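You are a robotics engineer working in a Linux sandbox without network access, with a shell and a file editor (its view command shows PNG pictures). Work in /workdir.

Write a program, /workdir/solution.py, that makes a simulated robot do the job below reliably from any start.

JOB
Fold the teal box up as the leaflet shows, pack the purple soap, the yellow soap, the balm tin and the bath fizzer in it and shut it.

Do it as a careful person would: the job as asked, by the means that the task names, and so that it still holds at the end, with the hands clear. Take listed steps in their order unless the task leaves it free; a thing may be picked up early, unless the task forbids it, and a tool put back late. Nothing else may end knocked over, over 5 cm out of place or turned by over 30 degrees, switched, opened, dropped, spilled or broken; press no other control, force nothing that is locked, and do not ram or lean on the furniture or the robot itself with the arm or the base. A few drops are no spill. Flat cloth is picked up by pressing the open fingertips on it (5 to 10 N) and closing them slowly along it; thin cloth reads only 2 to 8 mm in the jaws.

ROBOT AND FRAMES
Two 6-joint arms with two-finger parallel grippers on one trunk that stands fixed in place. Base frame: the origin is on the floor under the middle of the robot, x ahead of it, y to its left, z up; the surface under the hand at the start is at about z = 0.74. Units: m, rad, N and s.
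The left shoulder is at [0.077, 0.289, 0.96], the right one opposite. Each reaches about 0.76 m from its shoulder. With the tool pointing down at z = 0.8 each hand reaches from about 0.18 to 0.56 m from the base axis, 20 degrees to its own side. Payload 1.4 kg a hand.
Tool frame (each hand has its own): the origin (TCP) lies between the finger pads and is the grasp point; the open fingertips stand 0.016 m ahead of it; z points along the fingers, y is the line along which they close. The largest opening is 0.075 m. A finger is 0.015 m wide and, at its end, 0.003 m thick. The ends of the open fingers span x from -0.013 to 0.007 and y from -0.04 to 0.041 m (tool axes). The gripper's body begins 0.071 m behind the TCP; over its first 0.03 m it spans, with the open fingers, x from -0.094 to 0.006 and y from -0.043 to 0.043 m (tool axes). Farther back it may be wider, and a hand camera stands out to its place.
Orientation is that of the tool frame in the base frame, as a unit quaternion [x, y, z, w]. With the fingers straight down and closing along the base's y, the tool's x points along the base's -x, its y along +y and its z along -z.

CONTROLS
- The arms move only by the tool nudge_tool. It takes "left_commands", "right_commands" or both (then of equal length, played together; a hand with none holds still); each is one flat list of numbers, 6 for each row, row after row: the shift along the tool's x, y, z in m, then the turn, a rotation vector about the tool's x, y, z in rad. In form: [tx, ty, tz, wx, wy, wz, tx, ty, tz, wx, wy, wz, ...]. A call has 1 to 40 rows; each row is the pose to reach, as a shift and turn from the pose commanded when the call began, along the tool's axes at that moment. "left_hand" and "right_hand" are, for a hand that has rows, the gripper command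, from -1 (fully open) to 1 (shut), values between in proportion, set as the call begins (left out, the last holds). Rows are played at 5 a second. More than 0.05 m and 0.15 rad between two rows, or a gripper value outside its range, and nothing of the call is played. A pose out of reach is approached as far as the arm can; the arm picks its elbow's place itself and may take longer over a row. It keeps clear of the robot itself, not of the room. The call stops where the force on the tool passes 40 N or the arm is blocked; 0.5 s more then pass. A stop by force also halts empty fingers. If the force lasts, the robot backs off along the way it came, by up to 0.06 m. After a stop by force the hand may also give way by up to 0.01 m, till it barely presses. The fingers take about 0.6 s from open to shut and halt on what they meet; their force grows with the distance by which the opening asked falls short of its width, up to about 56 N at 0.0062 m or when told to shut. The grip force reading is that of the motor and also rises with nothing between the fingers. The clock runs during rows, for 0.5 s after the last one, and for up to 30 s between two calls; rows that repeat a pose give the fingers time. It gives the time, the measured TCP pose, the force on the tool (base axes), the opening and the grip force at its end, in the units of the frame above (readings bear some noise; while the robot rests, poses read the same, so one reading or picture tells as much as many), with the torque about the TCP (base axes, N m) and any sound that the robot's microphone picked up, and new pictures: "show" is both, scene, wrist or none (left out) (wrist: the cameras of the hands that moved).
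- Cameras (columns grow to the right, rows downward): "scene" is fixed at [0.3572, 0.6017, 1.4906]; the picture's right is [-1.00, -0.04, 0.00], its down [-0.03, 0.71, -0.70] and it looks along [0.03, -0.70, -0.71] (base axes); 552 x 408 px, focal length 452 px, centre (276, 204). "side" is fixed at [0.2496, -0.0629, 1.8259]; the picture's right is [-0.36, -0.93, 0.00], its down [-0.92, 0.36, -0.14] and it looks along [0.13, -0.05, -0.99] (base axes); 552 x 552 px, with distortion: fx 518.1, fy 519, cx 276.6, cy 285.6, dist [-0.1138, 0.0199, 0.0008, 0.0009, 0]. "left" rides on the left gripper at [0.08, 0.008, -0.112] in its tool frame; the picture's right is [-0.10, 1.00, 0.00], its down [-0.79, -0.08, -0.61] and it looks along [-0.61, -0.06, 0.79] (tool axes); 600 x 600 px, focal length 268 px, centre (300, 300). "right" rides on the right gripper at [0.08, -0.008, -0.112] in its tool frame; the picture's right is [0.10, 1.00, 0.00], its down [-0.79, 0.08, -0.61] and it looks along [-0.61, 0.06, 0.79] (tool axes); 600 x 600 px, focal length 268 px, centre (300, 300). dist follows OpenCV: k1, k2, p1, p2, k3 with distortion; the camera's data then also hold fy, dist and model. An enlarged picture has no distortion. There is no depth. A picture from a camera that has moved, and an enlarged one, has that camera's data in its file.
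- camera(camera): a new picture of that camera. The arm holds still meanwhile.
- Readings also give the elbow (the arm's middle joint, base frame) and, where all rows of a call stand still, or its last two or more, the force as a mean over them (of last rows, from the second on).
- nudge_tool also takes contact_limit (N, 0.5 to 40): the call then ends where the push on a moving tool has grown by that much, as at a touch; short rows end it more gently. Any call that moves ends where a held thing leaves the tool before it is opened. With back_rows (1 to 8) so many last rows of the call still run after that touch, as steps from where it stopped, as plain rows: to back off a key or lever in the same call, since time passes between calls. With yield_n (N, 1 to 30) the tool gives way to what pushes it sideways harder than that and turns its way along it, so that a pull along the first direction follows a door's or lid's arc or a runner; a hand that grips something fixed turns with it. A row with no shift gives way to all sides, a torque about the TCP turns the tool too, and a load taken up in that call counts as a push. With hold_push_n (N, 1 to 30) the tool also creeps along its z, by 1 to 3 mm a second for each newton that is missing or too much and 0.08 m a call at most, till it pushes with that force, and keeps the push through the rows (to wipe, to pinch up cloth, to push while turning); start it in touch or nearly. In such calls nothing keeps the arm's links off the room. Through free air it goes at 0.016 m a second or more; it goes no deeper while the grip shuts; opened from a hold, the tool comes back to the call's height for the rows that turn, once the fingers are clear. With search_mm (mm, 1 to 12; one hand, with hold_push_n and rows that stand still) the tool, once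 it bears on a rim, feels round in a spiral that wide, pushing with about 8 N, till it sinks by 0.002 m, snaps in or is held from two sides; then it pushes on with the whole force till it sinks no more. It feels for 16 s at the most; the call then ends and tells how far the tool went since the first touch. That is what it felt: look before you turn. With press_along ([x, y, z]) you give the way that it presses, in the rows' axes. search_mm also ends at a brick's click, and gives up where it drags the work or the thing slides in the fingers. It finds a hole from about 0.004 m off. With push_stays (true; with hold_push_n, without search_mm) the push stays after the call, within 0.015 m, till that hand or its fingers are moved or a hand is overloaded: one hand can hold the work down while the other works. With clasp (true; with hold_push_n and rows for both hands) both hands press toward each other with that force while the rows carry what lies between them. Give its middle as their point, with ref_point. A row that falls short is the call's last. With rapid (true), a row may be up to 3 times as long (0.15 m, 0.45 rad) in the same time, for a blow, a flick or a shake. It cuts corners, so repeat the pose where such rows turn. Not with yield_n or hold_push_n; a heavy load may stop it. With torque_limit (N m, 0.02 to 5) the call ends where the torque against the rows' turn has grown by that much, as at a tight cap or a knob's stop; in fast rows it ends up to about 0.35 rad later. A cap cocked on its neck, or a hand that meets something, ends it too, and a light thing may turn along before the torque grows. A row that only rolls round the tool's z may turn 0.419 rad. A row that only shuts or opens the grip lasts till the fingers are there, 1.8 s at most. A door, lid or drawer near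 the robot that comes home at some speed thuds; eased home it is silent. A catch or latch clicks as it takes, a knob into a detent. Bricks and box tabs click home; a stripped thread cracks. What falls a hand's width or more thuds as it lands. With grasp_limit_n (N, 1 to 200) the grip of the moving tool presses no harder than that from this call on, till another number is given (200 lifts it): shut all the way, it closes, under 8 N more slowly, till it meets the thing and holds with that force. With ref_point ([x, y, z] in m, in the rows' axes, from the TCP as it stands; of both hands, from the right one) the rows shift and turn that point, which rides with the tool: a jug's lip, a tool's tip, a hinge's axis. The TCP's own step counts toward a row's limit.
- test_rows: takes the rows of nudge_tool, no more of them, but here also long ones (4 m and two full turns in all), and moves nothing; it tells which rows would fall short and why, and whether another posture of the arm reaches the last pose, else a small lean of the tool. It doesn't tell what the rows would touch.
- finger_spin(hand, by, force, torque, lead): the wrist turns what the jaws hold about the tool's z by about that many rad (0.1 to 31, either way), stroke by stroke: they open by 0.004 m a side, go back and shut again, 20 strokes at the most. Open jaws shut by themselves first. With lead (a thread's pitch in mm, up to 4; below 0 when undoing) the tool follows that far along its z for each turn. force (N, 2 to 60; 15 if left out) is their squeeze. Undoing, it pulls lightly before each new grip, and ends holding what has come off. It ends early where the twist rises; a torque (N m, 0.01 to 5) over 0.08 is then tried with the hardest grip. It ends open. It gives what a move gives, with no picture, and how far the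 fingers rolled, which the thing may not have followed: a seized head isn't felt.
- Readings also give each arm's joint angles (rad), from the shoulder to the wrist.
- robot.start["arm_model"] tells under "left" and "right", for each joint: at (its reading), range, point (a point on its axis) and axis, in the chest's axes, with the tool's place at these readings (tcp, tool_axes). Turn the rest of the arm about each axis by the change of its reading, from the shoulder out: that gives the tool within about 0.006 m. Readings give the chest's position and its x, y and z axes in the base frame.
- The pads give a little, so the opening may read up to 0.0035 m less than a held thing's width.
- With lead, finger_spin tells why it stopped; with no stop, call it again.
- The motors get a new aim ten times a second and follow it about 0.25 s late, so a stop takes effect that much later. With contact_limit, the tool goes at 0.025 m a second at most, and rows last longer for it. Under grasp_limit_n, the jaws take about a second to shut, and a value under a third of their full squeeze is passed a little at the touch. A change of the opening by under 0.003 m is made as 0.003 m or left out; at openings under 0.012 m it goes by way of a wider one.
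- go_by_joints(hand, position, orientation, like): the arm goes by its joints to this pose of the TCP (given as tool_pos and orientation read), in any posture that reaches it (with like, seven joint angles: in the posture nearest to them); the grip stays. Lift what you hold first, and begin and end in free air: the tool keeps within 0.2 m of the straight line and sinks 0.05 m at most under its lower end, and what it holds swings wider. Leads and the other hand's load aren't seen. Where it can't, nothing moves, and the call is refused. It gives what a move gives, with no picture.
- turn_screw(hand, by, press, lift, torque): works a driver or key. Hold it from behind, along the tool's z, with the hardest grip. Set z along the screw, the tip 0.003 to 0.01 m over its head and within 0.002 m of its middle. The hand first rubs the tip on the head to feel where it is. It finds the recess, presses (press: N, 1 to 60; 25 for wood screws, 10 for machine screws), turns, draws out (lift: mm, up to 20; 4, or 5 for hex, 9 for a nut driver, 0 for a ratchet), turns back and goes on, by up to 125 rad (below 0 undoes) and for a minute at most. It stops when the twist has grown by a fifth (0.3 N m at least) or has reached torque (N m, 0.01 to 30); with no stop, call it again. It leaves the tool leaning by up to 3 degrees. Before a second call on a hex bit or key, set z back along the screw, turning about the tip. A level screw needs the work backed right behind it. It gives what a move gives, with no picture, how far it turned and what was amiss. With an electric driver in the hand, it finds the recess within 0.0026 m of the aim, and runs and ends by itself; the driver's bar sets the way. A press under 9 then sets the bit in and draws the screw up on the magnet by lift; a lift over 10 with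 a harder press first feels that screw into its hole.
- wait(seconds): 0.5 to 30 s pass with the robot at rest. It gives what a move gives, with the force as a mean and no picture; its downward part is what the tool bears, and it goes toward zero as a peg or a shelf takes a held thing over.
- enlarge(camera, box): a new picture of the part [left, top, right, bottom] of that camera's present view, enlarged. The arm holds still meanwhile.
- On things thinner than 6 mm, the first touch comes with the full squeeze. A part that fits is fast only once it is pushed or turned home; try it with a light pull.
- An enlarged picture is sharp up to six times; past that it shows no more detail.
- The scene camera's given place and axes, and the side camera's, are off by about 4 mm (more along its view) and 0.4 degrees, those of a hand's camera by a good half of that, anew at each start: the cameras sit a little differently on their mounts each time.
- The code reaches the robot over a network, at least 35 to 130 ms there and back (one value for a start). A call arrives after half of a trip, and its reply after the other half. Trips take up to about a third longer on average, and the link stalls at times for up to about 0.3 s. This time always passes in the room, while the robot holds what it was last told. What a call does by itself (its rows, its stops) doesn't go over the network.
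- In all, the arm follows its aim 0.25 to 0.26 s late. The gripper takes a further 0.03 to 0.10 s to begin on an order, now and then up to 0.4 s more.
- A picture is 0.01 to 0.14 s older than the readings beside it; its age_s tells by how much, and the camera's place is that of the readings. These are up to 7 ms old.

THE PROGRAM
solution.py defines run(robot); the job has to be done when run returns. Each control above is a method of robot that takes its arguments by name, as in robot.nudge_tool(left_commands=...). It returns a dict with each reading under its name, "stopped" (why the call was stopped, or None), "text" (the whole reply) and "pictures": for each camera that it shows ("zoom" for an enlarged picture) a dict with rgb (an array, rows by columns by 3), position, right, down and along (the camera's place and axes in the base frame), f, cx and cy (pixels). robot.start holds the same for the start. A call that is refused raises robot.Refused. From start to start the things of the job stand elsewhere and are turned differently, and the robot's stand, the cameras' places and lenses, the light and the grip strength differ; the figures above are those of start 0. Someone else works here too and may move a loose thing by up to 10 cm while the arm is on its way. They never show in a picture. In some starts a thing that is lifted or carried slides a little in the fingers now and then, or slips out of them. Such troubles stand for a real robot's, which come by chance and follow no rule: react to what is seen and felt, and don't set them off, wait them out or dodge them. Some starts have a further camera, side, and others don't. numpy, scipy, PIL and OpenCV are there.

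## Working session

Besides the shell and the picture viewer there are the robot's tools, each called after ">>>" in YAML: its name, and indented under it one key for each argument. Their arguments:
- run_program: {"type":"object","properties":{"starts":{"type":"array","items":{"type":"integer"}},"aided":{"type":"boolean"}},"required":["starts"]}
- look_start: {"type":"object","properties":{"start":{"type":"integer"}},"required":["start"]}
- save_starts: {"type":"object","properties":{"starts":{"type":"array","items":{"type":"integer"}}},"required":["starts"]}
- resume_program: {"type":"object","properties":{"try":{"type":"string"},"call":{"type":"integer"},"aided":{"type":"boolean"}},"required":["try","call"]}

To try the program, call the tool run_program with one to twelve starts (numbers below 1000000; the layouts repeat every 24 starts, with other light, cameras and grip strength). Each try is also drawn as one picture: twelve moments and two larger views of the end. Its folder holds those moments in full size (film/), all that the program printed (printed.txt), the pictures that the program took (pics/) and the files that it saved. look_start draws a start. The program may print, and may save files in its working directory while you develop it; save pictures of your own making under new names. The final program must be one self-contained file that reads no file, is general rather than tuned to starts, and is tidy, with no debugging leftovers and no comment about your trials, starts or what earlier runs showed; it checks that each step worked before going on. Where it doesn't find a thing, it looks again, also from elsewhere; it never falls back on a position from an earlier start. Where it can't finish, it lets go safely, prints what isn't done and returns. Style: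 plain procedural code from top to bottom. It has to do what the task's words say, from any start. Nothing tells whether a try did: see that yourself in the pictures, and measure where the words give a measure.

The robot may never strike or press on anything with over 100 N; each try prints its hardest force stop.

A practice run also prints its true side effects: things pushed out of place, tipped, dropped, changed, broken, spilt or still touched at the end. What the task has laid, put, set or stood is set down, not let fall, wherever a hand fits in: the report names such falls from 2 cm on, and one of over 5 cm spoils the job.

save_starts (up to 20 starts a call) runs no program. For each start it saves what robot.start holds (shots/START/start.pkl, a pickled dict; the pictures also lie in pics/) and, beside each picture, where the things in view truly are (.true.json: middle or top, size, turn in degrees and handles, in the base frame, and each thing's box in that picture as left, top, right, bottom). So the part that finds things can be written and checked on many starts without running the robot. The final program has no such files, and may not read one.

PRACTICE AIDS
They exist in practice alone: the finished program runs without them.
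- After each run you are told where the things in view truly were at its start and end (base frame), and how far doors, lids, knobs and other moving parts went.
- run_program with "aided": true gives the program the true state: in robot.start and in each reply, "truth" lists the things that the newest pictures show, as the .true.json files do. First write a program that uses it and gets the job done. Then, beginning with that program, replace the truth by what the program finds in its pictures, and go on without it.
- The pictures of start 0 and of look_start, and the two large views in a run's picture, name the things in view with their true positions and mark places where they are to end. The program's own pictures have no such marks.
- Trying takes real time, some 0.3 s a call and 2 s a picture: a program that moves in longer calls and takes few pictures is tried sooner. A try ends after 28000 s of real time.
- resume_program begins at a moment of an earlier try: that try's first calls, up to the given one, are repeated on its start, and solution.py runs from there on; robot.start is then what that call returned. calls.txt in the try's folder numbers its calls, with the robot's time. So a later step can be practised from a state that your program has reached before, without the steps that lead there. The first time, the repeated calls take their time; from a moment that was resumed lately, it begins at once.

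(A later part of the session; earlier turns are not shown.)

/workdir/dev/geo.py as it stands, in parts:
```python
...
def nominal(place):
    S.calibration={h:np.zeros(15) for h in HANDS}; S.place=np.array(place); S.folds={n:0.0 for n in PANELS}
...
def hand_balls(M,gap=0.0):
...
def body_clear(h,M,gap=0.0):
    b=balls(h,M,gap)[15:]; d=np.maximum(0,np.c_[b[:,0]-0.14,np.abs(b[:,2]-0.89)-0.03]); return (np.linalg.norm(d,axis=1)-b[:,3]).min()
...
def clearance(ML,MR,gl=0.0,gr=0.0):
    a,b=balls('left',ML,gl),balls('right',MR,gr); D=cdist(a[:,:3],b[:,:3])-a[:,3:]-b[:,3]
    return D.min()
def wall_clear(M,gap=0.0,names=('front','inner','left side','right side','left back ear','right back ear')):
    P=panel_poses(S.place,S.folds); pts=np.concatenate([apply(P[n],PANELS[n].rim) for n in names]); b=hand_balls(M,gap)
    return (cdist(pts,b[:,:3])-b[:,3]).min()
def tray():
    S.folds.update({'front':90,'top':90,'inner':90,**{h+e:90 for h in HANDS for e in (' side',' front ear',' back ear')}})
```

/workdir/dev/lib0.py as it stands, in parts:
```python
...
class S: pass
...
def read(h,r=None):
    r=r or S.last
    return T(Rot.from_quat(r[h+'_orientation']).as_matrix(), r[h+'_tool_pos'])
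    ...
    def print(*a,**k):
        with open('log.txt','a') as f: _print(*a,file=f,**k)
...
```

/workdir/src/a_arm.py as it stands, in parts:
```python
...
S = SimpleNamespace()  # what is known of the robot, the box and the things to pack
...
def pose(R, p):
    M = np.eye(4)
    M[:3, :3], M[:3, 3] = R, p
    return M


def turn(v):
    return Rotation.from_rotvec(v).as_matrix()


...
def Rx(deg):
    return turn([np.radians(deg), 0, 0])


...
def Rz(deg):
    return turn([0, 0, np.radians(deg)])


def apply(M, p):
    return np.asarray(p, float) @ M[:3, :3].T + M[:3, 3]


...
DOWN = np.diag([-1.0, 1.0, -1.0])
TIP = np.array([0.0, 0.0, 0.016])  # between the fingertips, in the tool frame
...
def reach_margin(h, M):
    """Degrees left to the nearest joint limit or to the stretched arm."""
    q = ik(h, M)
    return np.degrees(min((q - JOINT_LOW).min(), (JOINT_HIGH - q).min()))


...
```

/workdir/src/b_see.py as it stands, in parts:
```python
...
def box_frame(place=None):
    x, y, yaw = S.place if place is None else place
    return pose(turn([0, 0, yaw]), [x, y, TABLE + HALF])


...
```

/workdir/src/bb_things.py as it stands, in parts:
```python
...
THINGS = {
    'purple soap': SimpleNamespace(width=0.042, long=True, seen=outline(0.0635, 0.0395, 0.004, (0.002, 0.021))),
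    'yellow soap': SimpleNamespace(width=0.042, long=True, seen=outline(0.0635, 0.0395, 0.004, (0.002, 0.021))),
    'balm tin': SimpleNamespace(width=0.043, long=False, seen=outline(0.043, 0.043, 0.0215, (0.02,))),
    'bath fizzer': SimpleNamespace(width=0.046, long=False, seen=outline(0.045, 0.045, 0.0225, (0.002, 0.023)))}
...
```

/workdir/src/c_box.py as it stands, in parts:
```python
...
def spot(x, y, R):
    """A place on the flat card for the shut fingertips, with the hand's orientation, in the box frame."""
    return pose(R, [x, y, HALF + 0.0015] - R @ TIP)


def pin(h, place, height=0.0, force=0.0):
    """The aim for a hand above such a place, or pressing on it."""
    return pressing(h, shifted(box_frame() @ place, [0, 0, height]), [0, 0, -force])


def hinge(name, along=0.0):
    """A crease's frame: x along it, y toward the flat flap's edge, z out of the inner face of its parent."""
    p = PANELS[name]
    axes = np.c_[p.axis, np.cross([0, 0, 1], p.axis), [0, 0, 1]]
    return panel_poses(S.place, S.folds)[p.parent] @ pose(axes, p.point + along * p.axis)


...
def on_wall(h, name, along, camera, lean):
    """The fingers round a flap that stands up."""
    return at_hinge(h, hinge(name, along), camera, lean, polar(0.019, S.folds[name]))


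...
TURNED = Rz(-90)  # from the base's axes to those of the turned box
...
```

```bash
cd /workdir; for s in 0 3 7 4; do echo "## $s"; sed -n '/checkpoint crease_top/,/checkpoint lock_front/p' runs/080_start$s/log.txt | head -21 | cut -c1-170; done
```

```text
## 0
425 == checkpoint crease_top call 278
427 found [ 0.3816 -0.0578  1.6045] {'front': 23, 'top': 20, 'inner': 4}
437 over 0.016 fw=92.2 wt=43.0 iw=17.6 ls=78.8 rs=79.7 lfe=99.7 rfe=101.1 [-0.0319  0.0595] [-0.  1. -6.]
439 ('iron', 16, (0, -14)) 0.016 fw=92.0 wt=45.7 iw=26.6 ls=79.9 rs=79.9 lfe=100.0 rfe=100.7 [-0.0334  0.053 ] [  0.3  -0.  -15.7]
441 ('iron', 8, (0, -19)) 0.015 fw=91.8 wt=49.4 iw=31.1 ls=81.0 rs=80.9 lfe=100.1 rfe=101.3 [-0.0342  0.0487] [  0.5  -0.6 -21. ]
443 ('iron', 3, (2, -20)) 0.015 fw=91.2 wt=64.1 iw=28.2 ls=84.5 rs=84.6 lfe=100.2 rfe=101.8 [-0.0331  0.0438] [  0.5  -2.7 -21. ]
444 ('iron', 3, (4.5, -20)) 0.015 fw=82.4 wt=88.5 iw=26.6 ls=89.9 rs=89.9 lfe=89.1 rfe=89.1 [-0.0268  0.0379] [  0.3  -4.7 -19.4]
449 spread 0.042 fw=82.3 wt=83.6 iw=27.7 ls=88.5 rs=88.7 lfe=88.9 rfe=89.7 [-0.0323  0.0364] [ 0.  -1.3 -4.1]
451 bent 0.042 fw=87.8 wt=90.3 iw=56.0 ls=89.3 rs=89.2 lfe=89.4 rfe=89.5 [-0.0286  0.013 ] [-0.3 -2.4 -3.8]
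454 down 0.042 fw=87.9 wt=92.5 iw=53.8 ls=89.2 rs=89.2 lfe=89.4 rfe=89.4 [-0.0292  0.0123] [ 0.4 -1.4 -4.1]
456 pinched 0.009 fw=89.9 wt=70.9 iw=109.3 ls=88.2 rs=88.1 lfe=89.6 rfe=89.6 [-0.0104  0.0102] [ 0.5 -1.4 -3.7]
460 ('seat', 10, 11.1) 0.009 fw=89.8 wt=74.1 iw=106.1 ls=88.3 rs=88.3 lfe=89.6 rfe=89.6 [-0.0102  0.0093] [ 0.5 -0.2 -9.8]
460 !! heard: click, click
461 ('seat', 15, 11.6) 0.009 fw=89.6 wt=80.8 iw=99.7 ls=88.6 rs=88.6 lfe=89.6 rfe=89.6 [-0.0108  0.0074] [  0.4  -0.5 -13.8]
462 ('seat', 19, 12.5) 0.009 fw=89.5 wt=80.8 iw=99.6 ls=88.6 rs=88.6 lfe=89.6 rfe=89.6 [-0.0103  0.0046] [  0.2  -0.7 -16.5]
466 free 0.022 fw=89.4 wt=80.2 iw=98.7 ls=88.6 rs=88.6 lfe=89.5 rfe=89.5 [-0.0164  0.0547] [ 0.  -0.3  0.5]
473 pressed 0.0 fw=89.4 wt=86.1 iw=93.0 ls=88.8 rs=88.8 lfe=89.5 rfe=89.5 [-0.0069  0.0406] [  0.3  -0.6 -22.4]
478 found [ 0.3762 -0.058   1.5947] {'front': 89}
478 == checkpoint lock_front call 325
## 3
448 == checkpoint crease_top call 290
450 found [ 0.3813 -0.0596  1.6025] {'front': 19, 'top': 19, 'inner': 6}
460 over 0.016 fw=92.1 wt=41.8 iw=25.3 ls=78.9 rs=79.4 lfe=99.5 rfe=100.5 [-0.0319  0.0585] [-0.2  0.9 -5.8]
462 ('iron', 16, (0, -14)) 0.016 fw=92.0 wt=45.3 iw=26.9 ls=79.9 rs=79.9 lfe=99.9 rfe=100.4 [-0.0318  0.0547] [ -0.2   0.6 -16.2]
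464 ('iron', 8, (0, -19)) 0.016 fw=91.8 wt=48.9 iw=31.8 ls=81.0 rs=80.9 lfe=100.1 rfe=101.0 [-0.0327  0.0503] [ -0.1   0.1 -21.4]
466 ('iron', 3, (2, -20)) 0.016 fw=91.2 wt=63.3 iw=28.9 ls=84.4 rs=84.4 lfe=100.1 rfe=101.2 [-0.0313  0.0455] [ -0.1  -1.9 -21.7]
467 ('iron', 3, (4.5, -20)) 0.015 fw=84.1 wt=89.3 iw=28.5 ls=89.8 rs=89.7 lfe=89.2 rfe=89.2 [-0.0261  0.0391] [ -0.4  -4.2 -19.5]
472 spread 0.042 fw=80.8 wt=81.6 iw=28.7 ls=88.2 rs=88.2 lfe=88.7 rfe=88.7 [-0.0352  0.0386] [ 0.  -1.6 -4.8]
474 bent 0.042 fw=78.2 wt=81.8 iw=27.6 ls=88.2 rs=88.2 lfe=88.5 rfe=88.5 [-0.033   0.0396] [  0.1  -1.6 -15.8]
477 down 0.042 fw=87.1 wt=85.8 iw=57.8 ls=89.1 rs=89.1 lfe=89.3 rfe=89.3 [-0.0323  0.0058] [ 0.7 -2.8 -0. ]
480 pinched 0.008 fw=89.9 wt=70.8 iw=109.5 ls=88.2 rs=88.2 lfe=89.6 rfe=89.6 [-0.0077  0.0062] [ 0.3 -1.5 -0.7]
483 ('seat', 10, 11.2) 0.009 fw=89.9 wt=72.4 iw=107.8 ls=88.2 rs=88.2 lfe=89.6 rfe=89.6 [-0.008   0.0046] [-0.  -0.3 -9.1]
485 ('seat', 15, 11.6) 0.009 fw=89.7 wt=75.8 iw=104.5 ls=88.4 rs=88.4 lfe=89.6 rfe=89.6 [-0.0081  0.0035] [ -0.2  -0.4 -13.6]
486 ('seat', 19, 12.8) 0.009 fw=89.6 wt=80.0 iw=100.5 ls=88.5 rs=88.5 lfe=89.6 rfe=89.6 [-0.008   0.0015] [ -0.4  -0.5 -16.4]
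486 !! heard: click, click
490 free 0.022 fw=89.4 wt=79.4 iw=99.5 ls=88.6 rs=88.6 lfe=89.5 rfe=89.5 [-0.0144  0.0561] [ 0.1 -0.2 -0.4]
497 pressed 0.0 fw=89.7 wt=89.9 iw=89.1 ls=89.1 rs=89.1 lfe=89.6 rfe=89.6 [-0.0054  0.0422] [ -0.4  -0.2 -22.8]
502 found [ 0.3767 -0.0621  1.5971] {'front': 90}
502 == checkpoint lock_front call 337
## 7
440 == checkpoint crease_top call 274
443 found [ 0.3772 -0.0562  1.5918] {'front': 22, 'top': 16, 'inner': 4}
452 over 0.016 fw=92.1 wt=45.0 iw=16.6 ls=79.2 rs=80.2 lfe=99.8 rfe=101.5 [-0.0322  0.0597] [ 0.2  1.1 -6.7]
455 ('iron', 16, (0, -14)) 0.016 fw=92.0 wt=48.2 iw=23.8 ls=80.3 rs=80.3 lfe=100.1 rfe=100.9 [-0.0333  0.0538] [  0.8   0.2 -16.8]
457 ('iron', 8, (0, -19)) 0.016 fw=91.8 wt=52.3 iw=28.2 ls=81.5 rs=81.4 lfe=100.3 rfe=101.5 [-0.0344  0.0496] [  1.1  -0.5 -21.8]
459 ('iron', 3, (2, -20)) 0.016 fw=91.0 wt=69.2 iw=23.4 ls=85.5 rs=85.6 lfe=100.4 rfe=102.0 [-0.0335  0.0447] [  1.   -2.7 -21.4]
460 ('iron', 3, (4.5, -20)) 0.015 fw=86.6 wt=94.3 iw=25.1 ls=90.3 rs=91.0 lfe=89.4 rfe=91.4 [-0.0301  0.0378] [  1.   -5.1 -19.3]
465 spread 0.042 fw=82.4 wt=87.3 iw=25.1 ls=89.3 rs=89.4 lfe=89.0 rfe=89.6 [-0.035   0.0364] [ 0.4 -1.6 -4.1]
467 bent 0.042 fw=88.2 wt=97.0 iw=51.8 ls=90.0 rs=90.0 lfe=89.5 rfe=89.5 [-0.0281  0.0129] [-0.4 -2.4 -3.4]
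470 down 0.042 fw=88.2 wt=97.2 iw=51.3 ls=90.0 rs=90.0 lfe=89.5 rfe=89.5 [-0.0298  0.0111] [ 0.9 -2.  -4.5]
473 pinched 0.009 fw=89.9 wt=71.1 iw=109.1 ls=88.2 rs=88.2 lfe=89.6 rfe=89.6 [-0.0102  0.0095] [ 0.7 -1.8 -4.2]
476 ('seat', 10, 45.0) 0.009 fw=89.9 wt=71.1 iw=109.1 ls=88.2 rs=88.2 lfe=89.6 rfe=89.6 [-0.0112  0.0088] [  0.8  -0.4 -10.1]
478 ('seat', 15, 13.4) 0.009 fw=89.6 wt=79.0 iw=101.4 ls=88.5 rs=88.5 lfe=89.6 rfe=89.6 [-0.0112  0.0073] [  0.6  -0.6 -14.2]
478 !! heard: click, click
480 ('seat', 19, 11.2) 0.009 fw=89.5 wt=80.9 iw=99.6 ls=88.6 rs=88.6 lfe=89.5 rfe=89.5 [-0.0111  0.0015] [  0.5  -1.  -15.4]
484 free 0.022 fw=89.4 wt=80.3 iw=98.6 ls=88.6 rs=88.6 lfe=89.5 rfe=89.5 [-0.0181  0.0553] [ 0.1 -0.3  0.2]
490 pressed 0.0 fw=89.6 wt=90.4 iw=88.7 ls=89.1 rs=89.1 lfe=89.5 rfe=89.5 [-0.0085  0.0417] [  1.   -0.8 -23.1]
496 found [ 0.3719 -0.0568  1.5832] {'front': 88}
496 == checkpoint lock_front call 321
## 4
431 == checkpoint crease_top call 282
433 found [ 0.3758 -0.0566  1.5939] {'front': 25, 'top': 20, 'inner': 2}
443 over 0.016 fw=92.1 wt=44.4 iw=15.6 ls=79.0 rs=79.6 lfe=99.8 rfe=100.8 [-0.0328  0.0608] [-0.1  0.9 -6.8]
445 ('iron', 16, (0, -14)) 0.016 fw=92.0 wt=46.5 iw=25.3 ls=80.0 rs=80.0 lfe=99.9 rfe=100.6 [-0.0341  0.0548] [ -0.3  -0.2 -16.4]
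447 ('iron', 8, (0, -19)) 0.016 fw=91.8 wt=50.8 iw=29.3 ls=81.2 rs=81.2 lfe=100.2 rfe=101.3 [-0.0351  0.0506] [ -0.3  -1.  -21.7]
449 ('iron', 3, (2, -20)) 0.016 fw=91.1 wt=66.7 iw=26.2 ls=85.1 rs=85.2 lfe=100.3 rfe=102.0 [-0.0342  0.0458] [ -0.4  -3.2 -21.7]
450 ('iron', 3, (4.5, -20)) 0.015 fw=85.5 wt=91.7 iw=27.8 ls=89.7 rs=90.8 lfe=89.3 rfe=89.7 [-0.0299  0.0392] [ -0.3  -5.4 -19.6]
455 spread 0.042 fw=45.1 wt=51.2 iw=12.8 ls=80.9 rs=79.8 lfe=84.8 rfe=88.3 [-0.0176  0.0319] [-0.7  1.1 -2.3]
457 bent 0.042 fw=41.2 wt=49.0 iw=12.7 ls=80.9 rs=79.8 lfe=84.8 rfe=88.3 [-0.0106  0.0035] [-0.2  0.4  0.3]
461 down 0.042 fw=72.8 wt=48.8 iw=12.7 ls=80.4 rs=79.8 lfe=85.6 rfe=88.3 [-0.0341  0.0101] [ 0.7  1.2 -1.6]
463 pinched 0.002 fw=91.0 wt=4.2 iw=1.5 ls=80.0 rs=79.6 lfe=93.1 rfe=93.0 [-0.0072  0.0127] [ 0.3  2.7 -3.1]
466 ('seat', 10, 12.5) 0.003 fw=89.6 wt=3.9 iw=2.3 ls=80.0 rs=79.6 lfe=89.5 rfe=89.5 [-0.0064  0.0122] [-0.8  0.2 -9.3]
468 ('seat', 15, 12.6) 0.003 fw=89.3 wt=3.9 iw=2.4 ls=80.0 rs=79.6 lfe=89.4 rfe=89.5 [-0.0058  0.0119] [ -0.9  -0.1 -14.1]
469 ('seat', 19, 13.1) 0.003 fw=89.1 wt=3.9 iw=2.4 ls=80.0 rs=79.6 lfe=89.4 rfe=89.5 [-0.0053  0.0116] [ -0.9  -0.2 -17.9]
473 free 0.022 fw=67.7 wt=22.2 iw=7.4 ls=80.0 rs=79.6 lfe=84.8 rfe=89.5 [-0.0106  0.0532] [0.2 0.8 0.9]
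480 pressed 0.002 fw=-0.1 wt=79.2 iw=19.7 ls=79.6 rs=79.6 lfe=84.8 rfe=89.5 [0.0334 0.0125] [-2.4  4.7 -9.2]
482 !!FAILED lock_front [] the tabs did not click home
487 !!LOOK True 0.972 [119, 135] call 332
487 found [ 0.3777 -0.0663  1.6029] {'front': 65, 'top': 24, 'inner': 120}
497 over 0.016 fw=26.5 wt=34.9 iw=9.9 ls=79.6 rs=79.6 lfe=84.5 rfe=89.2 [-0.0294  0.0439] [ 0.2 -0.4  1.4]
499 ('iron', 16, (0, -14)) 0.016 fw=9.9 wt=30.6 iw=9.8 ls=79.6 rs=79.6 lfe=84.5 rfe=89.2 [-0.016   0.0178] [ 0.  -0.9  0. ]
```

```bash
cd /workdir; cat > /tmp/g2.py <<'EOF'
exec(open('/workdir/dev/geo.py').read())
nominal((0.375,-0.06,1.58)); tray(); S.folds.update({'tuck':40,'left wing':95,'right wing':95,'left back ear':84,'right back ear':84})
grip=on_wall('left','tuck',0,180,35); F=hinge('back'); a=55
tip=apply(F@pose(Rx(a),0)@np.linalg.inv(F),apply(grip,TIP)); R=turn(np.radians(.65*a)*F[:3,0])@grip[:3,:3]; M=pose(R,tip-R@TIP)
S.folds.update(back=49,lid=11)
B=box_frame()
pts=np.concatenate([apply(B,THINGS[n].seen@Rz(90).T+[0.031,y,0.001]) for n in ('bath fizzer','purple soap') for y in (0.042,-0.034)])
for x,y,lean,roll in [(0.071,0,14,-25),(0.066,0,14,-25),(0.066,0,8,-25),(0.066,0,8,0),(0.066,0.008,8,0),(0.066,0.012,8,-12),(0.066,0.012,10,-12),(0.066,0.016,10,-12),(0.065,0.012,6,-12),(0.066,0.012,8,-25)]:
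    hold=pin('right',spot(x,y,TURNED@Rx(lean)@Rz(roll)@DOWN)); b=hand_balls(hold,0)
    print(x,y,lean,roll,'reach',round(reach_margin('right',hold)),'arms',round(1000*clearance(M,hold)),'lid',round(1000*wall_clear(hold,0,('lid','left wing','right wing','tuck'))),'ears',round(1000*wall_clear(hold,0,('left back ear','right back ear'))),'things',round(1000*(cdist(pts,b[:,:3])-b[:,3]).min()),'body',round(1000*body_clear('right',hold)))
EOF
python3 /tmp/g2.py; grep -n "found\|LIMIT\|ears" runs/080_start3/log.txt | sed -n 8,22p | cut -c1-170
```

```text
0.071 0 14 -25 reach 54 arms 81 lid 29 ears 18 things 1 body 139
0.066 0 14 -25 reach 55 arms 85 lid 34 ears 23 things 2 body 139
0.066 0 8 -25 reach 48 arms 66 lid 22 ears 20 things -1 body 139
0.066 0 8 0 reach 45 arms 49 lid 6 ears 8 things 2 body 132
0.066 0.008 8 0 reach 46 arms 49 lid 6 ears 13 things 6 body 124
0.066 0.012 8 -12 reach 48 arms 58 lid 22 ears 18 things 2 body 121
0.066 0.012 10 -12 reach 50 arms 64 lid 25 ears 19 things 2 body 121
0.066 0.016 10 -12 reach 51 arms 64 lid 26 ears 20 things -2 body 117
0.065 0.012 6 -12 reach 46 arms 52 lid 20 ears 18 things 2 body 121
0.066 0.012 8 -25 reach 50 arms 67 lid 21 ears 24 things 1 body 127
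36:274 found [0.411  0.0538 0.088 ] {'left side': 84, 'left back ear': -4, 'left front ear': -1}
37:320 found [0.4109 0.0558 0.0874] {'left side': 76, 'left back ear': 86, 'left front ear': 81}
38:320 ears lbe=83.7 lfe=86.2 ls=73.3 rbe=-1.4 rfe=-1.3 rs=79.8 [[0.413, 0.054, 0.742], -86.0, 0]
39:322 found [0.4108 0.0554 0.0875] {'right side': 80, 'right back ear': 0, 'right front ear': -2}
40:327 !!LIMIT right joint 3 9.2 call 224 fold_ears
41:329 !!LIMIT right joint 3 9.2 call 225 fold_ears
42:331 !!LIMIT right joint 3 9.2 call 226 fold_ears
43:339 !!LIMIT right joint 3 9.2 call 228 fold_ears
44:341 !!LIMIT right joint 3 4.6 call 229 fold_ears
45:368 found [0.4098 0.0572 0.0801] {'right side': 75, 'right back ear': 85, 'right front ear': 85}
46:368 ears lbe=83.6 lfe=86.1 ls=73.3 rbe=1.4 rfe=85.5 rs=72.0 [[0.412, 0.055, 0.742], -86.0, 0]
47:368 == checkpoint fold_ears call 240
48:370 found [0.4102 0.0572 0.0806] {'left side': 78, 'right side': 75, 'front': -1}
51:393 found [ 0.3732 -0.0568  1.5706] {'left side': 79, 'right side': 79, 'front': 1}
54:422 found [ 0.3826 -0.0613  1.6021] {'front': 12}
```

```bash
cd /workdir && wc -l src/*.py dev/*.py && cat src/a_arm.py src/c_box.py
```

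```text
   262 src/a_arm.py
   322 src/b_see.py
    79 src/bb_things.py
   207 src/c_box.py
   265 src/d_fold.py
   144 src/e_carry.py
   143 src/f_lid.py
    50 src/g_run.py
    20 dev/e1.py
    13 dev/e10.py
    18 dev/e2.py
    27 dev/e3.py
    14 dev/e4.py
    15 dev/e5.py
    20 dev/e6.py
    28 dev/e7.py
    13 dev/e8.py
    17 dev/e9.py
    13 dev/flakes.py
    38 dev/geo.py
    78 dev/harness.py
   131 dev/lib0.py
    23 dev/lk.py
     4 dev/main.py
    12 dev/sheet.py
    23 dev/t1.py
    30 dev/t10.py
    12 dev/t2.py
    26 dev/t3.py
    29 dev/t4.py
    28 dev/t5.py
    16 dev/t6.py
    22 dev/t7.py
    14 dev/t8.py
    26 dev/t9.py
   108 dev/vis0.py
  2290 total
"""Fold the teal mailer box as its leaflet shows, pack the four things in it and shut it."""
from types import SimpleNamespace

import cv2
import numpy as np
from scipy.spatial.transform import Rotation

S = SimpleNamespace()  # what is known of the robot, the box and the things to pack
HANDS = ('left', 'right')
SIGN = {'left': 1, 'right': -1}
OTHER = {'left': 'right', 'right': 'left'}
TABLE = 0.74


class Failed(Exception):
    """A step could not be done."""


# ---------------------------------------------------------------- poses

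def pose(R, p):
    M = np.eye(4)
    M[:3, :3], M[:3, 3] = R, p
    return M


def turn(v):
    return Rotation.from_rotvec(v).as_matrix()


def rotvec(R):
    return Rotation.from_matrix(R).as_rotvec()


def Rx(deg):
    return turn([np.radians(deg), 0, 0])


def Ry(deg):
    return turn([0, np.radians(deg), 0])


def Rz(deg):
    return turn([0, 0, np.radians(deg)])


def apply(M, p):
    return np.asarray(p, float) @ M[:3, :3].T + M[:3, 3]


def between(A, B, t):
    R = A[:3, :3] @ turn(t * rotvec(A[:3, :3].T @ B[:3, :3]))
    return pose(R, A[:3, 3] + t * (B[:3, 3] - A[:3, 3]))


def shifted(M, d):
    return pose(M[:3, :3], M[:3, 3] + d)


def cos_sin(deg):
    return np.cos(np.radians(deg)), np.sin(np.radians(deg))


def polar(radius, deg):
    return radius * np.array(cos_sin(deg))


DOWN = np.diag([-1.0, 1.0, -1.0])
TIP = np.array([0.0, 0.0, 0.016])  # between the fingertips, in the tool frame


# ---------------------------------------------------------------- arms

UPPER, FORE, BEND, WRIST = 0.264, 0.25224, 0.24017, 0.074
FLANGE = np.array([0.044, 0.0, 0.1663])
JOINT_LOW = np.array([-2.57, -1.52, BEND + 0.15, -1.52, 0.05, -2.045])
JOINT_HIGH = np.array([3.0, 2.04, 3.04, 1.52, 3.09, 2.045])
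STIFFNESS = np.array([75.0, 75.0, 75.0, 11.0, 11.0, 10.0])  # N m / rad
DRAG = np.radians([0.33, 0.70, 0.62, 0.45, 0.38, 0.52])  # how far friction leaves a joint behind its aim
PLAY = np.radians([0.18, 0.05, 0.0, 0.08, 0.08, 0.09])  # how far a link stays behind its motor


def fk(h, q):
    s = SIGN[h]
    A = turn([0, 0, -s * q[0]])
    angles = np.array([q[1], q[1] + q[2] - BEND, q[1] + q[2] + q[3]])
    links = np.array([UPPER, FORE, WRIST])
    R = A @ turn([0, angles[2], 0]) @ turn([-s * (q[4] - np.pi / 2), 0, 0]) @ turn([0, 0, -s * q[5]])
    return pose(R, A @ [0.02 + links @ np.sin(angles), 0, links @ np.cos(angles)] + [0.06, 0.3 * s, 0.96] + R @ FLANGE)


def ik(h, M):
    s = SIGN[h]
    p = apply(M, -FLANGE) - [0.06, 0.3 * s, 0.96]
    yaw = np.arctan2(p[1], p[0])
    R = turn([0, 0, -yaw]) @ M[:3, :3]
    pitch = np.arctan2(R[0, 2], R[2, 2]) % (2 * np.pi)
    lean = np.arcsin(np.clip(R[1, 2], -1, 1))
    u, w = np.hypot(p[0], p[1]) - 0.02 - WRIST * np.sin(pitch), p[2] - WRIST * np.cos(pitch)
    elbow = np.arccos(np.clip((u * u + w * w - UPPER ** 2 - FORE ** 2) / (2 * UPPER * FORE), -1, 1))
    shoulder = np.arctan2(u, w) - np.arctan2(FORE * np.sin(elbow), UPPER + FORE * np.cos(elbow))
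    x = (turn([0, pitch, 0]) @ turn([-lean, 0, 0])).T @ R[:, 0]
    return np.array([-s * yaw, shoulder, elbow + BEND, pitch - shoulder - elbow - BEND,
                     np.pi / 2 + s * lean, -s * np.arctan2(x[1], x[0])])


def reach_margin(h, M):
    """Degrees left to the nearest joint limit or to the stretched arm."""
    q = ik(h, M)
    return np.degrees(min((q - JOINT_LOW).min(), (JOINT_HIGH - q).min()))


def jacobian(h, q, point):
    here = apply(fk(h, q), point)
    return np.array([(apply(fk(h, q + d), point) - here) / 1e-5 for d in 1e-5 * np.eye(6)]).T


def reading(h):
    return pose(Rotation.from_quat(S.reply[h + '_orientation']).as_matrix(), S.reply[h + '_tool_pos'])


def link_joints(h):
    return ik(h, reading(h)) - PLAY * S.way[h]


def true_pose(h, q, calibration):
    return shifted(fk(h, q + calibration[:6]), calibration[6:9])


def where(h):
    return true_pose(h, link_joints(h), S.calibration[h])


def joints_for(h, M):
    return ik(h, shifted(M, -S.calibration[h][6:9])) - S.calibration[h][:6]


def aimed(h):
    return true_pose(h, S.aim[h], S.calibration[h])


def pressing(h, M, force, point=TIP):
    """The pose to aim at so that the soft arm, held up at M, presses with this force."""
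    q = ik(h, M)
    return fk(h, q + jacobian(h, q, point).T @ np.asarray(force, float) / STIFFNESS)


def felt(h, point=TIP):
    """The force that the hand exerts, from how far the joints are from their aim."""
    q = link_joints(h)
    weight = 1 / np.array([0.5, 1, 1, 0.12, 0.12, 0.1])
    torque = STIFFNESS * (S.aim[h] - q)
    return np.linalg.lstsq(jacobian(h, q, point).T * weight[:, None], torque * weight, rcond=None)[0]


def take_stock(h):
    """Take the arm's commanded pose to be the measured one."""
    S.command[h] = reading(h)
    S.aim[h] = ik(h, S.command[h])
    S.way[h] = np.zeros(6)


def begin(robot):
    S.robot, S.reply, S.clicks, S.things = robot, robot.start, 0, {}
    S.command, S.aim, S.way, S.adrift = {}, {}, {}, set()
    S.calibration = {h: np.zeros(15) for h in HANDS}
    for h in HANDS:
        take_stock(h)


def order(control, **arguments):
    """Call one of the robot's controls, keep its readings and count the clicks that it heard."""
    try:
        S.reply = control(**arguments)
    except S.robot.Refused as refusal:
        raise Failed(f'a move was refused: {refusal}') from None
    S.clicks += S.reply['text'].count('click')


def row_count(A, B, step):
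    d = np.linalg.inv(A) @ B
    return max(1, int(np.ceil(max(np.linalg.norm(d[:3, 3]), 0.33 * np.linalg.norm(rotvec(d[:3, :3]))) / step - 1e-6)))


def play_rows(rows, gap, options):
    """Play rows of joint angles, leading each joint by its friction."""
    commands = [{h: S.command[h] for h in rows}]
    for row in zip(*rows.values()):
        last, goal = commands[-1], {}
        for h, q in zip(rows, row):
            S.way[h] = np.clip(S.way[h] + np.clip(3 * (q - S.aim[h]) / DRAG, -1, 1), -1, 1)
            S.aim[h] = q
            goal[h] = fk(h, np.clip(q + S.way[h] * (DRAG + PLAY), JOINT_LOW, JOINT_HIGH))
        count = max(row_count(last[h], goal[h], 0.047) for h in rows)
        commands += [{h: between(last[h], goal[h], (i + 1) / count) for h in rows} for i in range(count)]
    for first in range(1, len(commands), 40):
        call = {h + '_hand': float(np.clip(1 - 2 * gap[h] / 0.075, -1, 1)) for h in gap}
        for h in rows:
            steps = [np.linalg.inv(S.command[h]) @ row[h] for row in commands[first:first + 40]]
            call[h + '_commands'] = [float(x) for M in steps for x in (*M[:3, 3], *rotvec(M[:3, :3]))]
        order(S.robot.nudge_tool, **call, **options)
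        S.command.update(commands[first:first + 40][-1])
        if S.reply['stopped'] or 'out of reach' in S.reply['text']:
            for h in rows:
                take_stock(h)
                S.adrift.add(h)
            raise Failed('a move was cut short')


def move(paths, gap=None, step=0.033, by_joints=False, linger=0, **options):
    """Take the hands through their poses together, at `step` metres a row; `gap` sets the jaws."""
    gap = gap or {}
    paths = {h: p if isinstance(p, list) else [p] for h, p in paths.items()}
    paths.update({h: [aimed(h)] for h in gap if h not in paths})
    rows = {h: [] for h in paths}
    last = {h: aimed(h) for h in paths}
    for i in range(max(len(p) for p in paths.values())):
        goal = {h: p[min(i, len(p) - 1)] for h, p in paths.items()}
        count = max(row_count(last[h], goal[h], step) for h in paths)
        for h in paths:
            a, b = joints_for(h, last[h]), joints_for(h, goal[h])
            for t in np.arange(1, count + 1) / count:
                rows[h].append(a + t * (b - a) if by_joints else joints_for(h, between(last[h], goal[h], t)))
        last = goal
    play_rows({h: r + r[-1:] * linger for h, r in rows.items()}, gap, options)


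def settle(goals, within=0.0015):
    """Bring hands that are in free air right to their poses."""
    for _ in range(2):
        off = [h for h, M in goals.items() if np.linalg.norm(apply(where(h), TIP) - apply(M, TIP)) > within]
        if not off:
            return
        rows = {}
        for h in off:
            error = joints_for(h, goals[h]) - link_joints(h)
            rows[h] = [S.aim[h] + np.where(error * S.way[h] > 0, error, 0.5 * error)] * 2
        play_rows(rows, {}, {})


def push_along(h, path, most, step=0.012):
    """Take a hand through its poses one by one, each time leading it by the resistance that it feels."""
    for M in path:
        force = felt(h)
        move({h: pressing(h, M, force * min(1, most / (np.linalg.norm(force) + 1e-6)))}, step=step)


def regain(h):
    """After a move was cut short, give the hand a commanded pose that is known again."""
    M = fk(h, S.aim[h])
    order(S.robot.go_by_joints, hand=h, position=M[:3, 3].tolist(),
          orientation=Rotation.from_matrix(M[:3, :3]).as_quat().tolist())
    S.command[h], S.way[h] = M, np.zeros(6)
    S.adrift.discard(h)


def pause(seconds):
    order(S.robot.wait, seconds=seconds)


def jaws(h):
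    return S.reply[h + '_grip_width']


# ---------------------------------------------------------------- looking round and backing off

OPEN, SHUT = 0.075, 0.0


def own_side(h, M):
    """A pose given for the left hand, mirrored if the hand is the right one."""
    flip = np.diag([1.0, SIGN[h], 1.0, 1.0])
    return flip @ M @ flip


def home(h):
    return own_side(h, pose(DOWN, [0.30, 0.14, 0.95]))


def aside(h):
    return own_side(h, pose(DOWN, [0.30, 0.25, 0.95]))


def go_home(hands=HANDS):
    move({h: home(h) for h in hands}, {h: OPEN for h in hands}, by_joints=True, grasp_limit_n=200)
    for h in S.adrift & set(hands):
        regain(h)


def rise(hands, height):
    """Lift the fingertips straight up to a height above the table."""
    move({h: shifted(aimed(h), [0, 0, max(0.0, TABLE + height - apply(aimed(h), TIP)[2])]) for h in hands})


def back_off():
    """Let go of whatever is held and take both hands up and home."""
    for _ in range(3):
        try:
            move({}, {h: min(OPEN, jaws(h) + 0.014) for h in HANDS}, linger=2, grasp_limit_n=200)
            rise(HANDS, 0.1)
            return go_home()
        except Failed:
            pass


def persist(step, *args, tries=4):
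    """Do a step; where it fails, back off and try again."""
    for left in range(tries - 1, -1, -1):
        try:
            return step(*args)
        except Failed as failure:
            LOG('!!FAILED', step.__name__, [a for a in args if isinstance(a, str)], failure)
            if not left:
                raise
            back_off()


def views_from(R, place):
    """Pictures from both hands, the left one at this pose and the right one opposite."""
    move({h: own_side(h, pose(R, place)) for h in HANDS}, {h: OPEN for h in HANDS}, by_joints=True, linger=1)
    return take_views()


def find_blank():
    """Look at the flat box in postures like those of the work, calibrate on it and note the things in view."""
    S.balance = {}
    views = [view for R, place in (
        (DOWN, (0.30, 0.14, 0.95)), (DOWN, (0.27, 0.13, 0.86)), (DOWN, (0.42, 0.13, 0.86)),
        (Rz(-90) @ DOWN, (0.38, 0.16, 0.86)), (Rx(-40) @ Rz(-90) @ DOWN, (0.40, 0.15, 0.86)),
        (Rx(-45) @ DOWN, (0.36, 0.15, 0.84)), (Ry(-30) @ DOWN, (0.38, 0.13, 0.93)),
        (Rz(25) @ DOWN, (0.31, 0.14, 0.88))) for view in views_from(R, place)]
    if not calibrate(views):
        raise Failed('the flat box was not found')
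    S.things = spot_things(views)


def find_box(*hinges):
    """Measure the box and these hinges from above, and from elsewhere if it isn't seen there."""
    for R, place in ((DOWN, (0.30, 0.14, 0.95)), (Rz(-50) @ DOWN, (0.33, 0.22, 0.95)),
                     (Ry(-25) @ DOWN, (0.34, 0.18, 0.97))):
        if locate(views_from(R, place), hinges):
            LOG('found', S.place, {k: round(S.folds[k]) for k in hinges})
            return
    raise Failed('the box was not found')


def look(h, *hinges):
    """Measure the box from where a hand hovers, and make sure that it still lies where the hand expects it."""
    place = S.place
    if not locate(take_views([h]), hinges):
        raise Failed('the box was lost from sight')
    if np.linalg.norm((S.place - place) * [1, 1, 0.15]) > 0.025:
        raise Failed('the box has been moved')


# ---------------------------------------------------------------- hands on the box

def spot(x, y, R):
    """A place on the flat card for the shut fingertips, with the hand's orientation, in the box frame."""
    return pose(R, [x, y, HALF + 0.0015] - R @ TIP)


def pin(h, place, height=0.0, force=0.0):
    """The aim for a hand above such a place, or pressing on it."""
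    return pressing(h, shifted(box_frame() @ place, [0, 0, height]), [0, 0, -force])


def hinge(name, along=0.0):
    """A crease's frame: x along it, y toward the flat flap's edge, z out of the inner face of its parent."""
    p = PANELS[name]
    axes = np.c_[p.axis, np.cross([0, 0, 1], p.axis), [0, 0, 1]]
    return panel_poses(S.place, S.folds)[p.parent] @ pose(axes, p.point + along * p.axis)


def at_hinge(h, F, camera, lean, place, outward=0.0, force=(0, 0)):
    """The aim for a hand that closes across the crease F, leans outward and has its camera toward `camera` degrees.

    The point this far outward from between the fingertips is put at `place`, (y, z) in F, and presses with `force`."""
    flip = 1 if F[:2, 0] @ cos_sin(camera) < 0 else -1
    R = Rx(-lean) @ Rz(90 - 90 * flip) @ DOWN
    point = TIP + [0, flip * outward, 0]
    return pressing(h, F @ pose(R, [0, *place] - R @ point), F[:3, :3] @ [0, *force], point)


def in_hinge(h, F, outward=0.0):
    """Where the point this far outward from between the fingertips is, as (y, z) in F."""
    M = np.linalg.inv(F) @ where(h)
    return apply(M, TIP + [0, np.sign(M[1, 1]) * outward, 0])[1:]


def on_wall(h, name, along, camera, lean):
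    """The fingers round a flap that stands up."""
    return at_hinge(h, hinge(name, along), camera, lean, polar(0.019, S.folds[name]))


def grip_wall(h, M, force):
    """Come down to this pose round a flap and grip it."""
    move({h: shifted(M, [0, 0, 0.06])}, {h: 0.034}, by_joints=True)
    move({h: M}, step=0.02)
    move({}, {h: SHUT}, linger=4, grasp_limit_n=force)
    LOG('gripped', jaws(h))
    if not 0.001 < jaws(h) < 0.014:
        raise Failed('the card is not between the fingers')


def let_go(h):
    move({}, {h: 0.034}, linger=1, grasp_limit_n=200)
    rise([h], 0.085)


# ---------------------------------------------------------------- placing the box

FLAT_PLACE = np.array([0.41, 0.06, 0.0])  # the front toward the robot
TURNED_PLACE = np.array([0.375, -0.055, np.pi / 2])  # the front to the right, the lid to the left
TURNED = Rz(-90)  # from the base's axes to those of the turned box
CAMERA, BODY = np.array([0.1, 0.0, -0.112]), np.array([-0.094, 0.0, -0.09])  # the hand's outermost points


def slide_blank(goal):
    """Press on the flat blank with both hands and slide it."""
    start = S.place
    spots = {h: [0.04, 0, HALF + 0.001] + turn([0, 0, -start[2] / 2]) @ [0, 0.085 * SIGN[h], 0] for h in HANDS}

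    def on_blank(h, place, height, force=0, drag=0):
        R = own_side(h, pose(Rx(-15) @ Rz(-30) @ DOWN, 0))[:3, :3]
        tip = apply(box_frame(place), spots[h] + [0, 0, height])
        return pressing(h, pose(R, tip - R @ TIP), drag * np.clip(felt(h), -4, 4) * [1, 1, 0] - [0, 0, force])

    move({h: on_blank(h, start, 0.06) for h in HANDS}, {h: SHUT for h in HANDS}, by_joints=True)
    move({h: [on_blank(h, start, 0.01), on_blank(h, start, 0), on_blank(h, start, 0, 5)] for h in HANDS}, step=0.012)
    for t in (0.15, 0.35, 0.55, 0.78, 1, 1):
        move({h: on_blank(h, start + (goal - start) * [t * t, t, t], 0, 5, 1) for h in HANDS}, step=0.012)
    move({h: [on_blank(h, goal, 0.002), on_blank(h, goal, 0.06)] for h in HANDS})
    S.place = goal


def drag_box(goal, walls):
    """Take the box by the handiest of these walls and drag it."""
    shifts = [box_frame(S.place + t * (goal - S.place)) @ np.linalg.inv(box_frame()) for t in np.linspace(0, 1, 7)]

    def ease(h, M):
        return min(reach_margin(h, M), reach_margin(h, shifted(M, [0, 0, 0.06])), 60 + 500 * SIGN[h] * M[1, 3],
                   1000 * (apply(M, [CAMERA, BODY])[:, 0].min() - 0.17))

    grips = [(h, on_wall(h, name, 0, np.degrees(S.place[2]) + camera, lean)) for h in HANDS for name in walls
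             for camera in ((90, 270) if name == 'front' else (0, 180)) for lean in (0, -8)]
    h, grip = max(grips, key=lambda g: min(ease(g[0], T @ g[1]) for T in shifts))
    LOG('drag', h, grip[:3, 3], min(ease(h, T @ grip) for T in shifts))
    move({OTHER[h]: aside(OTHER[h])}, by_joints=True)
    grip_wall(h, grip, 15)
    move({h: [T @ grip for T in shifts]}, step=0.02, linger=1)
    push_along(h, [shifts[-1] @ grip], 2)
    S.place = goal
    let_go(h)


def place_box(goal, slack, *hinges, about=0.0):
    """Measure the box and these hinges; bring it to the goal if it is off by more than the slack at x = `about`."""
    for _ in range(4):
        find_box(*hinges)
        off = apply(box_frame() - box_frame(goal), [about, 0, 0]) + [0, 0, 0.15 * (S.place - goal)[2]]
        if np.linalg.norm(off) < slack:
            return
        walls = [name for name in ('left side', 'right side') if S.folds[name] > 45]
        if walls:
            drag_box(goal, ['front'] if S.folds['inner'] > 80 else walls)
        else:
            slide_blank(goal)
    raise Failed('the box could not be brought into reach')
```

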